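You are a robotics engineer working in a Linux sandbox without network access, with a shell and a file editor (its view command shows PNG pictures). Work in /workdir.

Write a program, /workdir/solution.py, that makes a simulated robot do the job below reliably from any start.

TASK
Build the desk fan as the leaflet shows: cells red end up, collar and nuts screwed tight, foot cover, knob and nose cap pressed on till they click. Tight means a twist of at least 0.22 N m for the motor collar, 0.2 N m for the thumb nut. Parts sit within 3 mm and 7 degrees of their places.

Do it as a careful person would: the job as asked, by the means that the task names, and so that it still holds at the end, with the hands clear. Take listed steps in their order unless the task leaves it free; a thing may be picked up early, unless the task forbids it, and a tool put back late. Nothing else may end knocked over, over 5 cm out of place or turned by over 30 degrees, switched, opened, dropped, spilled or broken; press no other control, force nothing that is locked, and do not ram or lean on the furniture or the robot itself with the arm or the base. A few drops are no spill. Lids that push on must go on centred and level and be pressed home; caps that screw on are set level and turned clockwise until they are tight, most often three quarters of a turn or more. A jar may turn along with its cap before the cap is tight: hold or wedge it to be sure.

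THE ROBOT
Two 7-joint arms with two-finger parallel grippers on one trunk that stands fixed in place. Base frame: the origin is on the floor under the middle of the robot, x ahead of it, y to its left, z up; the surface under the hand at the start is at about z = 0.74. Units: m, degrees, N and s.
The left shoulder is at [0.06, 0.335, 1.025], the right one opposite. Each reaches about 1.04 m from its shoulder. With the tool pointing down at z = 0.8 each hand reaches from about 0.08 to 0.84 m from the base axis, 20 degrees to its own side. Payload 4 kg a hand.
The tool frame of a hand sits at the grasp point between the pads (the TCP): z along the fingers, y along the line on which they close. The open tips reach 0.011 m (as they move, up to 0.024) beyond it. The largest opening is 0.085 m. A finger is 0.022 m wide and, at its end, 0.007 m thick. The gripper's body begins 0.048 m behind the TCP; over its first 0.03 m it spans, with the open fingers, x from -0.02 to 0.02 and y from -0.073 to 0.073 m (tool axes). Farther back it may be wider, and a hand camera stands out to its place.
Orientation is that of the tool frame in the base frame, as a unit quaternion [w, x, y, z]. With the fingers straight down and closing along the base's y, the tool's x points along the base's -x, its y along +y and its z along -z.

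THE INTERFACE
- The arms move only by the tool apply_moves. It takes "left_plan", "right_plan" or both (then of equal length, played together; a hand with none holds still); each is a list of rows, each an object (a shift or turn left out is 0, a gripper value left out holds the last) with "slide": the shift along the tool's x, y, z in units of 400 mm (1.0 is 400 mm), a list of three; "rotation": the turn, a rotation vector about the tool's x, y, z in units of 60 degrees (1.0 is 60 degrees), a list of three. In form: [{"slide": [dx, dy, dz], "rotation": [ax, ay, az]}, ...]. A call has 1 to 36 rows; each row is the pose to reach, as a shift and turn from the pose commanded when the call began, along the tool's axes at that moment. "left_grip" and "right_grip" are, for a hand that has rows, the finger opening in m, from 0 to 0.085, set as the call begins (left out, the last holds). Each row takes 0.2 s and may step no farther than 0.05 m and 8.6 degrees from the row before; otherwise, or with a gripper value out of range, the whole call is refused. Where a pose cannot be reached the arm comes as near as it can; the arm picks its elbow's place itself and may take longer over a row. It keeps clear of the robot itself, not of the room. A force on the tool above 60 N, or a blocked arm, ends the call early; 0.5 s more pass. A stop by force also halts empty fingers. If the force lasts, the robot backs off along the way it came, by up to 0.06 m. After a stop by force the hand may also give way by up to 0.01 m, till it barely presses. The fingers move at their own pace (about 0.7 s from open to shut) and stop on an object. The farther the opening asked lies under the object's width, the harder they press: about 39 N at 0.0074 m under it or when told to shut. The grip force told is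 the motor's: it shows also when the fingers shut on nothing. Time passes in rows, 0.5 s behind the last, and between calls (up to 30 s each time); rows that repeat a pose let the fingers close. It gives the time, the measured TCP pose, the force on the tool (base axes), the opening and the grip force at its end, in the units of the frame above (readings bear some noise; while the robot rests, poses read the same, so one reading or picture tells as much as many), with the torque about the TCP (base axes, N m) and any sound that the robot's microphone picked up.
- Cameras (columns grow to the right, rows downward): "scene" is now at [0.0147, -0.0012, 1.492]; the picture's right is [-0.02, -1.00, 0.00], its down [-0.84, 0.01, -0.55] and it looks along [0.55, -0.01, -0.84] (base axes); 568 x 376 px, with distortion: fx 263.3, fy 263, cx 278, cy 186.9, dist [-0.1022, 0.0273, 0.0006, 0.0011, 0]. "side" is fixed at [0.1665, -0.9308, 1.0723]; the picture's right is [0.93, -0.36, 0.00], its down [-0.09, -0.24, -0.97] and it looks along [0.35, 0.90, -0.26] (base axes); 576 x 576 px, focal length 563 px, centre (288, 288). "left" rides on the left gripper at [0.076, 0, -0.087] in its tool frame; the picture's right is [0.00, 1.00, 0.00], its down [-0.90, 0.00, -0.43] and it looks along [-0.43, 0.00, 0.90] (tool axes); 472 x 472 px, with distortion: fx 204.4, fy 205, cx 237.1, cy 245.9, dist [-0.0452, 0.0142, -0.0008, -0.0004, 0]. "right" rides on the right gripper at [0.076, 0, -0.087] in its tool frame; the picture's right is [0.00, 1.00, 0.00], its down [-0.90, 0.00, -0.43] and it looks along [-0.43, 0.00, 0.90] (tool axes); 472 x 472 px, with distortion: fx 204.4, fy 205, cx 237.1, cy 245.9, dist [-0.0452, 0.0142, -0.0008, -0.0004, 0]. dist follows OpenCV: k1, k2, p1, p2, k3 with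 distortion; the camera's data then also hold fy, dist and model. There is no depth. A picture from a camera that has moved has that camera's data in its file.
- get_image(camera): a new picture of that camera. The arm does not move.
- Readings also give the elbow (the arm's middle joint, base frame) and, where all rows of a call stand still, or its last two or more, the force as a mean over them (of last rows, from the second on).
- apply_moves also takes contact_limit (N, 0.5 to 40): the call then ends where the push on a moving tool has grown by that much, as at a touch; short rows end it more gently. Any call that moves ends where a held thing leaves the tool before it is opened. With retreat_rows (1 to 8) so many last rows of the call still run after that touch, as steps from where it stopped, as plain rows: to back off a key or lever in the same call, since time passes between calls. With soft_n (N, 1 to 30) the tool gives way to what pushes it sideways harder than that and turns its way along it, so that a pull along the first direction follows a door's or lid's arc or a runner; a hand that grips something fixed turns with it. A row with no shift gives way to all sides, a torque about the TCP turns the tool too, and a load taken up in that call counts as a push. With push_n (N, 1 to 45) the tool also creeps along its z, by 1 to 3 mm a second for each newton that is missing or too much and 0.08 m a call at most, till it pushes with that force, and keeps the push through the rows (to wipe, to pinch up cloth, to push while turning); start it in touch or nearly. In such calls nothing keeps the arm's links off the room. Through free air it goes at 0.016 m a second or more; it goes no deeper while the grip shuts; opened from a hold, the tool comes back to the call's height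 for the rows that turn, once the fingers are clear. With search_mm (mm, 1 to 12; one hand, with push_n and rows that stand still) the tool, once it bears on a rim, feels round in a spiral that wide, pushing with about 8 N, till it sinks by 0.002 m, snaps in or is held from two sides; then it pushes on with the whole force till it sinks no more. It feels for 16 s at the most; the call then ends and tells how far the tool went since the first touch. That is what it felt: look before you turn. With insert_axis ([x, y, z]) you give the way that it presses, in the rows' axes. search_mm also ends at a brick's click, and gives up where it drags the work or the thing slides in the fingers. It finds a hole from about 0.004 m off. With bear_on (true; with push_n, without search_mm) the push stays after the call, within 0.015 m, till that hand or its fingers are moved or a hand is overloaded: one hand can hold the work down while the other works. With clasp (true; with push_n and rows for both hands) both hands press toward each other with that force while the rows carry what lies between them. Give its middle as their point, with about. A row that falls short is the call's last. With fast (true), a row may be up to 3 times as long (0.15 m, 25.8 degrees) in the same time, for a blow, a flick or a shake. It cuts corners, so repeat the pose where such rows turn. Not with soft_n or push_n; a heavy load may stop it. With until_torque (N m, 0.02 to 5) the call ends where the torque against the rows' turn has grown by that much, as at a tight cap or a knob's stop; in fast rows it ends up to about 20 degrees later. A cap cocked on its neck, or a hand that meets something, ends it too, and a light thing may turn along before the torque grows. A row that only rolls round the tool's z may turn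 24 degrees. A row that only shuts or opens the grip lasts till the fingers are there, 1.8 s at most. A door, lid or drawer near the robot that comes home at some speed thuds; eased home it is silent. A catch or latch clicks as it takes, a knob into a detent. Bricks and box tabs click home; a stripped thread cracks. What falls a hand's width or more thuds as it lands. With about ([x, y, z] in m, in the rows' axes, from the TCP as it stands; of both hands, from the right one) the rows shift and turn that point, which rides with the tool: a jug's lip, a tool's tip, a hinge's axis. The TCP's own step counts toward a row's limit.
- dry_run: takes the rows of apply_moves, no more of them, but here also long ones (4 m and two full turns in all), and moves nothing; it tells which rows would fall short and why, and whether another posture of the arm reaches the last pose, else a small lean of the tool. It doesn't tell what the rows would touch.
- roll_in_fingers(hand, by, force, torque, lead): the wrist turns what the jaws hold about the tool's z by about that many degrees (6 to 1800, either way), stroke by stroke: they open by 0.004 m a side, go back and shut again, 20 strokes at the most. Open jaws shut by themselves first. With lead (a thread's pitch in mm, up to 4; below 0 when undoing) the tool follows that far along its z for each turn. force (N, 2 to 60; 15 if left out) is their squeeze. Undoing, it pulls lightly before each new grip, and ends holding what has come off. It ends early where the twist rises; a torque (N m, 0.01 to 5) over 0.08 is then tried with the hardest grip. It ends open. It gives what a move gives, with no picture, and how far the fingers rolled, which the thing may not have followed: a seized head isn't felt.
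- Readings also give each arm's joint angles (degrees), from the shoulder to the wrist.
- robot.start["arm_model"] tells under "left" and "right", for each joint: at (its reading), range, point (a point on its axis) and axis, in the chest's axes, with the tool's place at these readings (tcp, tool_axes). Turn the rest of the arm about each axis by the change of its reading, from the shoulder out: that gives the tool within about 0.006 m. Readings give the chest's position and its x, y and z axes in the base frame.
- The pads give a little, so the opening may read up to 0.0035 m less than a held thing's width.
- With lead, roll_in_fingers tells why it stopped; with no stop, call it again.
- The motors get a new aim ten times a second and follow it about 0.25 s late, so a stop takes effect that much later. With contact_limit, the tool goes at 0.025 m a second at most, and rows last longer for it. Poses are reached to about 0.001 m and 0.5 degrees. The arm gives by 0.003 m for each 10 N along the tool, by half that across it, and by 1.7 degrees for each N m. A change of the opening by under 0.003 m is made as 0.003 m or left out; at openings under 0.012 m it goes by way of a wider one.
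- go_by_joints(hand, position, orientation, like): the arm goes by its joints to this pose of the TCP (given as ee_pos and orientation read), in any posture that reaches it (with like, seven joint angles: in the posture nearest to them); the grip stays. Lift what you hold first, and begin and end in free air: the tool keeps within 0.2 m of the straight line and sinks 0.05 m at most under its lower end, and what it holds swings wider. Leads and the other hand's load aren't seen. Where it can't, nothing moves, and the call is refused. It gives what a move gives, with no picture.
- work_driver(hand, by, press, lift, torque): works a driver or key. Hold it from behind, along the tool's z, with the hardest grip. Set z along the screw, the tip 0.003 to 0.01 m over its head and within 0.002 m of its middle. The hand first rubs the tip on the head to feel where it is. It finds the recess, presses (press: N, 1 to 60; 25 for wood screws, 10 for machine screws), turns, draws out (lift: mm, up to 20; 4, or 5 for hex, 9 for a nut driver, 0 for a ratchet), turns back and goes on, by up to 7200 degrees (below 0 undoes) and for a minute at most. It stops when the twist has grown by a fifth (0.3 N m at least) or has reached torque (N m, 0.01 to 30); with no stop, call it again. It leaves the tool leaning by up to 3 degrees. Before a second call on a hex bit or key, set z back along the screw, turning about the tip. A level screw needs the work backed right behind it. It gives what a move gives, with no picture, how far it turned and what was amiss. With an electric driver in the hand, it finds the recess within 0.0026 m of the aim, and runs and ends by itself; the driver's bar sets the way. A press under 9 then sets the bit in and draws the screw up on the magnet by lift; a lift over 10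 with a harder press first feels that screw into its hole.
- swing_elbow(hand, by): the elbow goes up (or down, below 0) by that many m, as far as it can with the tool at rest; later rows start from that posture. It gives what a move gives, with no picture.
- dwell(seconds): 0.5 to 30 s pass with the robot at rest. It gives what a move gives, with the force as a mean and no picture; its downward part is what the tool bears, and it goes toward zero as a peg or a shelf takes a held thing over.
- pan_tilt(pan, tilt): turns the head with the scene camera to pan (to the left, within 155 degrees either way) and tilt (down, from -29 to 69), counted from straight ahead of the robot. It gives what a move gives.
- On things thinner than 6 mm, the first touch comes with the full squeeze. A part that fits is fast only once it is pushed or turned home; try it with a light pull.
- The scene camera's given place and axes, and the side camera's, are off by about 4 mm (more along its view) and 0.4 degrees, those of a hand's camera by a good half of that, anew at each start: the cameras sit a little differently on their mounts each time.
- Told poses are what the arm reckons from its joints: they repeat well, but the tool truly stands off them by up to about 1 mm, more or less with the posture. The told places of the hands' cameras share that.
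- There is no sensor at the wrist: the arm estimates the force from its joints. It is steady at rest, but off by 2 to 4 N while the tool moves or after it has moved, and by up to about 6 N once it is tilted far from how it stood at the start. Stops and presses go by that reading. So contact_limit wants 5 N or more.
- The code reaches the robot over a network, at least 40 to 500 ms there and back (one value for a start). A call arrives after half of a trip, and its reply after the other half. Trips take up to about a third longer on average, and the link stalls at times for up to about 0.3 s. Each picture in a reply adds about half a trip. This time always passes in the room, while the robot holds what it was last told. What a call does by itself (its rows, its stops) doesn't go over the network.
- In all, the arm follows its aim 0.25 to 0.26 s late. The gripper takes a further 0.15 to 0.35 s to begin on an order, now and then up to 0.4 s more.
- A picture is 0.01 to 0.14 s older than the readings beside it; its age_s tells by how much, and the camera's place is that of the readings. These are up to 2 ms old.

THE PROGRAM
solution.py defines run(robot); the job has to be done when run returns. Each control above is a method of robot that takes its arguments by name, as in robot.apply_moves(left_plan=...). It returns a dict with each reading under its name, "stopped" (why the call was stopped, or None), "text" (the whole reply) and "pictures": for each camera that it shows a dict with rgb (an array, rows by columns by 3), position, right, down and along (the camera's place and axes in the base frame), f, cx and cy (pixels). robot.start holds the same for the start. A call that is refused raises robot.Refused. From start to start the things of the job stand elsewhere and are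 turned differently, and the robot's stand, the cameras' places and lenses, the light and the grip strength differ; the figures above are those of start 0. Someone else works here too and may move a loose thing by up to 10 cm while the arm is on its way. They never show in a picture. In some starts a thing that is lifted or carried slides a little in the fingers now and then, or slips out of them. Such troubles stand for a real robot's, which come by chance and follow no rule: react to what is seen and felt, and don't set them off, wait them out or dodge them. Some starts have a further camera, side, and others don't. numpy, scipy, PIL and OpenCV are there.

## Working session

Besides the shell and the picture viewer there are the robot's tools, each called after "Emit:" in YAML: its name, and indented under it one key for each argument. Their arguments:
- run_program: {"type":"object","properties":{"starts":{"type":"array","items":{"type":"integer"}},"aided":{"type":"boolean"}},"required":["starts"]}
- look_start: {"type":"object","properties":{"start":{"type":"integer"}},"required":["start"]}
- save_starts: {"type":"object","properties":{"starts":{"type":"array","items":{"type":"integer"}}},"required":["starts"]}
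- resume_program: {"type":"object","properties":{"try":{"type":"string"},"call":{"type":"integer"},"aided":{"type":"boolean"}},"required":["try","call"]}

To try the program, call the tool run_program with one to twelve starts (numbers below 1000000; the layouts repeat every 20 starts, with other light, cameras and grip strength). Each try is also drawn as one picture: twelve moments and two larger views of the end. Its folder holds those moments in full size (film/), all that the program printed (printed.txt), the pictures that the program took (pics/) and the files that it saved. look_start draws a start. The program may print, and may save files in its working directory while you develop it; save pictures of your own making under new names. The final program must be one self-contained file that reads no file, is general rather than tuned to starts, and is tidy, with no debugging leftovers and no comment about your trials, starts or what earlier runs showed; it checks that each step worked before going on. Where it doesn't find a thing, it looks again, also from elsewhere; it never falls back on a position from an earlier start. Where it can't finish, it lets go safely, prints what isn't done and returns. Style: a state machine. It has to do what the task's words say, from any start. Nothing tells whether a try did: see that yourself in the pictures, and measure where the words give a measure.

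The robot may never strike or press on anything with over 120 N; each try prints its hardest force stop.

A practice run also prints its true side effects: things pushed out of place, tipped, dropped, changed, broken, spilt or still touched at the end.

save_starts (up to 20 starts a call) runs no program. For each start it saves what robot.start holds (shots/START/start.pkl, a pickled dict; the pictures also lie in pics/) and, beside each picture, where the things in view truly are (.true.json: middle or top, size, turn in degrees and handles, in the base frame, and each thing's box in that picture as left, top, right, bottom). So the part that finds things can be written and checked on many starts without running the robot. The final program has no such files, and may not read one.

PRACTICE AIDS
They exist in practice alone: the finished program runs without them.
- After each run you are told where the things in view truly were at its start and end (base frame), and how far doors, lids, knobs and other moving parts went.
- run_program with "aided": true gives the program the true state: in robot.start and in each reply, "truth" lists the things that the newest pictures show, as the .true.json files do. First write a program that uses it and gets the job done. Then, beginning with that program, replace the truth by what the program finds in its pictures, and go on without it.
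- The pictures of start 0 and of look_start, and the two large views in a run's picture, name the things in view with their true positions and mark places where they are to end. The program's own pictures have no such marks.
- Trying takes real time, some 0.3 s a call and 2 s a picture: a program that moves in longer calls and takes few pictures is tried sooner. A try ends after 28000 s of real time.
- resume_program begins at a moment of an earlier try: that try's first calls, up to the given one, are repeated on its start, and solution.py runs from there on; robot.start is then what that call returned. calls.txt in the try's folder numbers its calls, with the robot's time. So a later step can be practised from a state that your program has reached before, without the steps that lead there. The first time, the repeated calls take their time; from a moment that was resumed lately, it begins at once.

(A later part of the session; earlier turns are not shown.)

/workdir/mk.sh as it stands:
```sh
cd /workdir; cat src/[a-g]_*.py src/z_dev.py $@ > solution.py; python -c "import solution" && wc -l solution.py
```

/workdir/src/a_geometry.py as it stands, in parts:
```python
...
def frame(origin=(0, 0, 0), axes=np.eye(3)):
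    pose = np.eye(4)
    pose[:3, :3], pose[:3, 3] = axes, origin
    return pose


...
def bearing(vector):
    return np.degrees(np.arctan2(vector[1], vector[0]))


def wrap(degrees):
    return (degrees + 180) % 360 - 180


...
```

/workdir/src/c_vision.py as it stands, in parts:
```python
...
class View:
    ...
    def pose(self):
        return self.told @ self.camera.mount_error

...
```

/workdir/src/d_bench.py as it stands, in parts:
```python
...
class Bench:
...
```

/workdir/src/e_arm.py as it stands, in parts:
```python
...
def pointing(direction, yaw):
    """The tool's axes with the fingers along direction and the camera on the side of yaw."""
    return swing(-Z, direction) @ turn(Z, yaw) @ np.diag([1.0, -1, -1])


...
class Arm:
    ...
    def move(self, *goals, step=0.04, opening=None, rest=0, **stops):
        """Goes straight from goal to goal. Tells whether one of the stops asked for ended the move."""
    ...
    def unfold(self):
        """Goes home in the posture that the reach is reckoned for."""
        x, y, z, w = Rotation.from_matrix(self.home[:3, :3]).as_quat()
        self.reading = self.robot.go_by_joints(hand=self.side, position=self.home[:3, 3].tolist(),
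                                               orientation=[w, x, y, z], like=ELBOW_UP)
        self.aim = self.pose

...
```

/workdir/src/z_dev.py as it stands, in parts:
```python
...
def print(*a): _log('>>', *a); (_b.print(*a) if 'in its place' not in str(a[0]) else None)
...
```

View /workdir/v/a.png

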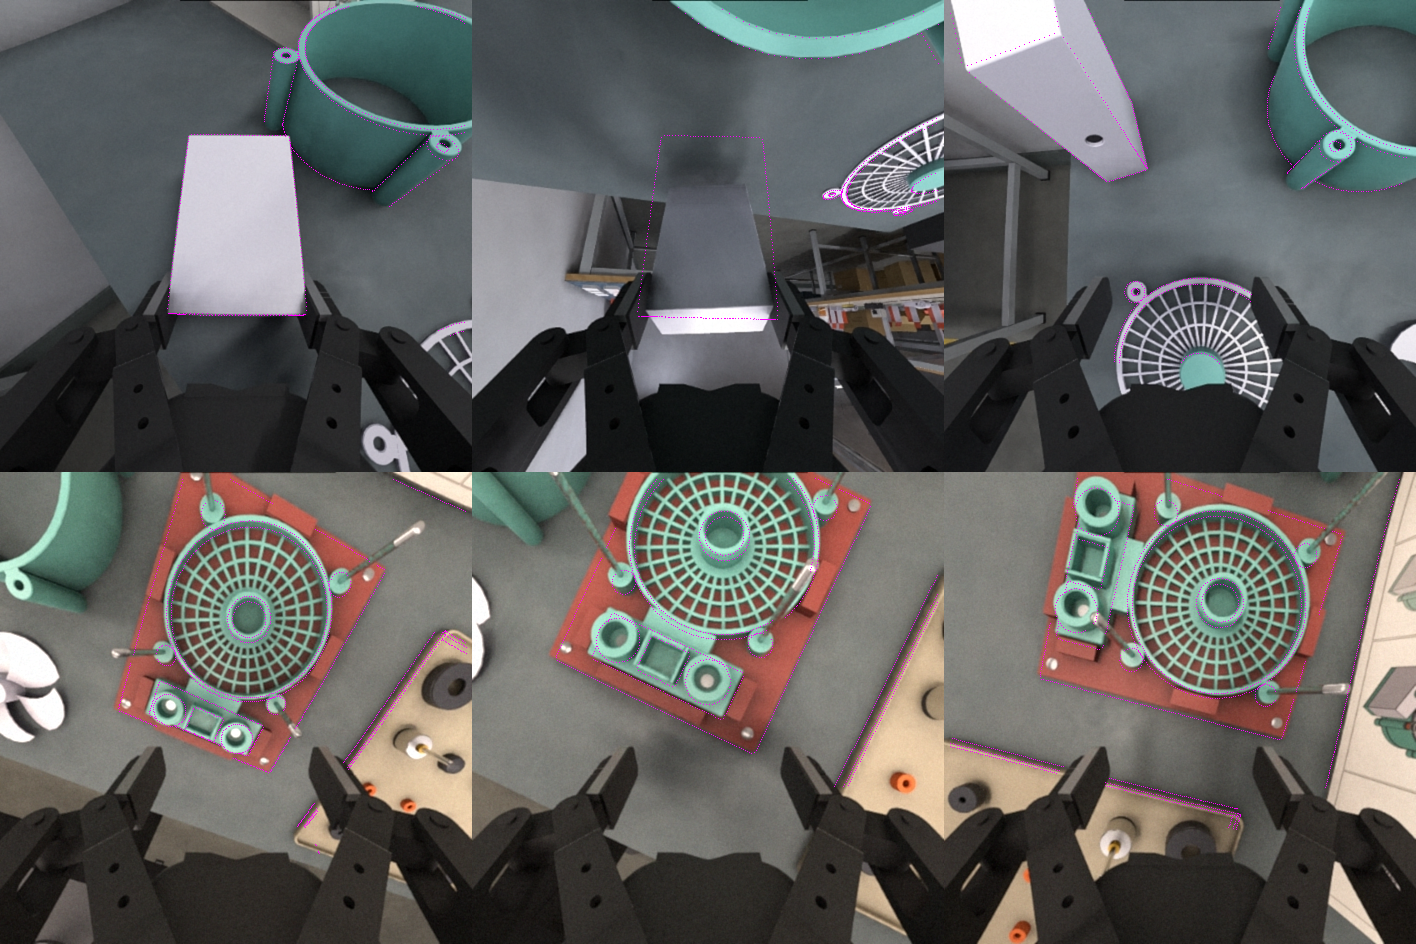

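```bash
cd /workdir && cat > /tmp/x.py <<'E'
def run(robot):
    b=Bench(); a=Arm(robot,'right',b); a.unfold()
    a.move(frame((0.55,-0.2,0.95),pointing(-Z,bearing(np.array([.49,.135]))+130)))
    def go(deg,step,wrapped,**k):
        an=np.linspace(0,deg,int(abs(deg)/step)+2)[1:]
        rows=[{'slide':[0.0005*np.sin(np.radians(x))/0.4,0,0.0008*x/360/0.4],'rotation':[0,0,(wrap(x) if wrapped else x)/60]} for x in an]
        t=a.reading['time_s']
        try:
            a.reading=robot.apply_moves(right_plan=rows,**k); _b.print(deg,step,wrapped,k,round(a.reading['time_s']-t,2),a.reading['stopped'],a.reading['right_joint angles'][-1],a.torque,a.pose[:3,3]*1e3)
        except robot.Refused as e: _b.print(deg,step,wrapped,k,'refused',str(e)[:200])
    go(260,24,True,fast=True); go(-260,24,False,fast=True)
    go(260,24,True,fast=True,until_torque=0.5); go(-260,24,True,fast=True)
    go(260,16,True,fast=True,until_torque=0.5); go(-260,23,True)
    go(260,8,True); go(-260,8,False)
E
sh mk.sh /tmp/x.py
```

```text
1767 solution.py
```

Emit:
run_program:
  starts: [0]
  aided: true

```text
start 0: the program ran to its end; ended at 54 s after 10 calls; force stops 0; side effects: none; picture: runs/015_start0/film.png
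truly, at the start (base frame, m): desk fan motor middle [0.561, -0.266, 0.772], turned -100.0 degrees; blue cell middle [0.609, -0.409, 0.776], turned -93.0 degrees; blue cell middle [0.6, -0.476, 0.776], turned -101.0 degrees; speed switch middle [0.619, -0.344, 0.784], turned -99.0 degrees; white fan rotor middle [0.402, 0.105, 0.75], turned -71.0 degrees; fan drum middle [0.608, 0.118, 0.768], turned -87.0 degrees; front guard middle [0.422, 0.285, 0.747], turned -93.0 degrees; orange bush middle [0.488, -0.257, 0.748], turned -96.0 degrees; orange bush middle [0.481, -0.32, 0.748], turned -95.0 degrees; orange bush middle [0.471, -0.387, 0.748], turned -99.0 degrees; orange bush middle [0.458, -0.457, 0.748], turned -99.0 degrees; motor collar middle [0.629, -0.273, 0.751], turned -99.0 degrees; foot cover middle [0.632, 0.317, 0.76], turned -42.0 degrees; speed knob middle [0.54, -0.397, 0.751], turned -104.0 degrees; nose cap middle [0.551, -0.335, 0.75], turned -93.0 degrees; thumb nut middle [0.421, -0.247, 0.75], turned -93.0 degrees
truly, at the end (base frame, m): desk fan motor middle [0.561, -0.266, 0.772], turned -100.0 degrees; blue cell middle [0.609, -0.409, 0.776], turned -93.0 degrees; blue cell middle [0.6, -0.476, 0.776], turned -101.0 degrees; speed switch middle [0.619, -0.344, 0.784], turned -99.0 degrees; white fan rotor middle [0.402, 0.105, 0.75], turned -71.0 degrees; fan drum middle [0.608, 0.118, 0.768], turned -87.0 degrees; front guard middle [0.422, 0.285, 0.747], turned -93.0 degrees; orange bush middle [0.488, -0.257, 0.748], turned -96.0 degrees; orange bush middle [0.481, -0.32, 0.748], turned -95.0 degrees; orange bush middle [0.471, -0.387, 0.748], turned -99.0 degrees; orange bush middle [0.458, -0.457, 0.748], turned -99.0 degrees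; motor collar middle [0.629, -0.273, 0.751], turned -99.0 degrees; foot cover middle [0.632, 0.317, 0.76], turned -42.0 degrees; speed knob middle [0.54, -0.397, 0.751], turned -104.0 degrees; nose cap middle [0.551, -0.335, 0.75], turned -93.0 degrees; thumb nut middle [0.421, -0.247, 0.75], turned -93.0 degrees
260 24 True {'fast': True} 4.4 None -87.4 [-0.14  0.07 -0.08] [ 551.3 -201.   949.3]
-260 24 False {'fast': True} 4.0 None 94.7 [-0.04 -0.24 -0.12] [ 551.8 -202.   950.2]
260 24 True {'fast': True, 'until_torque': 0.5} 4.0 None -87.3 [-0.04 -0.25  0.07] [ 551.9 -201.9  949.4]
-260 24 True {'fast': True} 4.1 None 94.5 [-0.08 -0.24 -0.14] [ 551.6 -202.5  950.1]
260 16 True {'fast': True, 'until_torque': 0.5} 4.3 None -97.8 [-0.02 -0.24 -0.16] [ 552.1 -202.6  949.4]
-260 23 True {} 4.3 None 90.9 [-0.07 -0.25 -0.03] [ 552.3 -203.3  949.6]
260 8 True {} 7.2 None -136.6 [-0.04 -0.32  0.04] [ 552.1 -203.3  949.1]
-260 8 False {} 7.2 None 91.2 [ 0.07 -0.17 -0.01] [ 551.8 -204.2  950.3]
```

```bash
cd /workdir && sed -i "s/a.reading\['right_joint angles'\]\[-1\],a.torque/a.reading['right_joint angles'],round(a.twist(a.pose),1)/" /tmp/x.py && sed -i "s/    go(260,8,True); go(-260,8,False)/    go(260,8,True); go(-260,8,False); go(30,8,True)\n    for i in range(2): go(200,24,True,fast=True); go(-200,24,True,fast=True)/" /tmp/x.py && sh mk.sh /tmp/x.py
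```

```text
1768 solution.py
```

Emit:
run_program:
  starts: [0]
  aided: true

```text
start 0: the program ran to its end; ended at 69 s after 15 calls; force stops 0; side effects: none; picture: runs/016_start0/film.png
truly, at the start (base frame, m): desk fan motor middle [0.561, -0.266, 0.772], turned -100.0 degrees; blue cell middle [0.609, -0.409, 0.776], turned -93.0 degrees; blue cell middle [0.6, -0.476, 0.776], turned -101.0 degrees; speed switch middle [0.619, -0.344, 0.784], turned -99.0 degrees; white fan rotor middle [0.402, 0.105, 0.75], turned -71.0 degrees; fan drum middle [0.608, 0.118, 0.768], turned -87.0 degrees; front guard middle [0.422, 0.285, 0.747], turned -93.0 degrees; orange bush middle [0.488, -0.257, 0.748], turned -96.0 degrees; orange bush middle [0.481, -0.32, 0.748], turned -95.0 degrees; orange bush middle [0.471, -0.387, 0.748], turned -99.0 degrees; orange bush middle [0.458, -0.457, 0.748], turned -99.0 degrees; motor collar middle [0.629, -0.273, 0.751], turned -99.0 degrees; foot cover middle [0.632, 0.317, 0.76], turned -42.0 degrees; speed knob middle [0.54, -0.397, 0.751], turned -104.0 degrees; nose cap middle [0.551, -0.335, 0.75], turned -93.0 degrees; thumb nut middle [0.421, -0.247, 0.75], turned -93.0 degrees
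truly, at the end (base frame, m): desk fan motor middle [0.561, -0.266, 0.772], turned -100.0 degrees; blue cell middle [0.609, -0.409, 0.776], turned -93.0 degrees; blue cell middle [0.6, -0.476, 0.776], turned -101.0 degrees; speed switch middle [0.619, -0.344, 0.784], turned -99.0 degrees; white fan rotor middle [0.402, 0.105, 0.75], turned -71.0 degrees; fan drum middle [0.608, 0.118, 0.768], turned -87.0 degrees; front guard middle [0.422, 0.285, 0.747], turned -93.0 degrees; orange bush middle [0.488, -0.257, 0.748], turned -96.0 degrees; orange bush middle [0.481, -0.32, 0.748], turned -95.0 degrees; orange bush middle [0.471, -0.387, 0.748], turned -99.0 degrees; orange bush middle [0.458, -0.457, 0.748], turned -99.0 degrees; motor collar middle [0.629, -0.273, 0.751], turned -99.0 degrees; foot cover middle [0.632, 0.317, 0.76], turned -42.0 degrees; speed knob middle [0.54, -0.397, 0.751], turned -104.0 degrees; nose cap middle [0.551, -0.335, 0.75], turned -93.0 degrees; thumb nut middle [0.421, -0.247, 0.75], turned -93.0 degrees
260 24 True {'fast': True} 4.4 None [54.7, 54.0, 84.8, 84.1, -53.4, 89.1, -87.3] -130.5 [ 548.7 -198.9  948.3]
-260 24 False {'fast': True} 4.1 None [-19.5, 50.2, -71.1, 80.9, 47.4, 81.8, 94.3] 130.1 [ 549.2 -200.4  948.5]
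260 24 True {'fast': True, 'until_torque': 0.5} 4.0 None [54.5, 54.0, 84.6, 84.0, -53.3, 89.0, -87.0] -130.1 [ 549.4 -199.7  948.1]
-260 24 True {'fast': True} 4.0 None [-19.7, 50.3, -71.2, 80.8, 47.2, 81.9, 94.5] 130.2 [ 549.2 -201.3  948.3]
260 16 True {'fast': True, 'until_torque': 0.5} 4.4 None [49.0, 42.2, 62.7, 83.9, -37.6, 76.8, -98.4] -130.1 [ 549.5 -201.1  947.7]
-260 23 True {} 4.2 None [-21.5, 57.6, -83.4, 81.1, 56.9, 89.3, 88.1] 130.4 [ 549.  -202.2  947.9]
260 8 True {} 7.2 None [0.4, 33.7, -23.6, 81.6, 13.8, 67.7, -140.3] -129.7 [ 549.5 -201.4  947.7]
-260 8 False {} 7.2 None [-21.4, 57.1, -82.6, 80.7, 56.3, 89.1, 88.9] 130.6 [ 549.5 -202.8  948.6]
30 8 True {} 1.4 None [-20.7, 54.1, -77.6, 80.7, 52.3, 85.8, 61.1] 100.3 [ 549.  -201.9  948.1]
200 24 True {'fast': True} 3.2 None [52.9, 49.2, 76.8, 84.2, -47.7, 83.9, -60.5] -99.8 [ 549.7 -202.   947.6]
-200 24 True {'fast': True} 3.8 None [-20.9, 53.9, -77.6, 80.9, 52.4, 85.6, 61.0] 100.2 [ 549.3 -202.2  948.5]
200 24 True {'fast': True} 3.3 None [52.9, 49.3, 77.0, 84.1, -47.8, 84.2, -60.4] -99.7 [ 548.8 -202.3  947.9]
-200 24 True {'fast': True} 3.0 None [-21.0, 54.1, -78.1, 81.0, 52.8, 85.7, 61.2] 100.7 [ 549.6 -202.7  948.5]
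```

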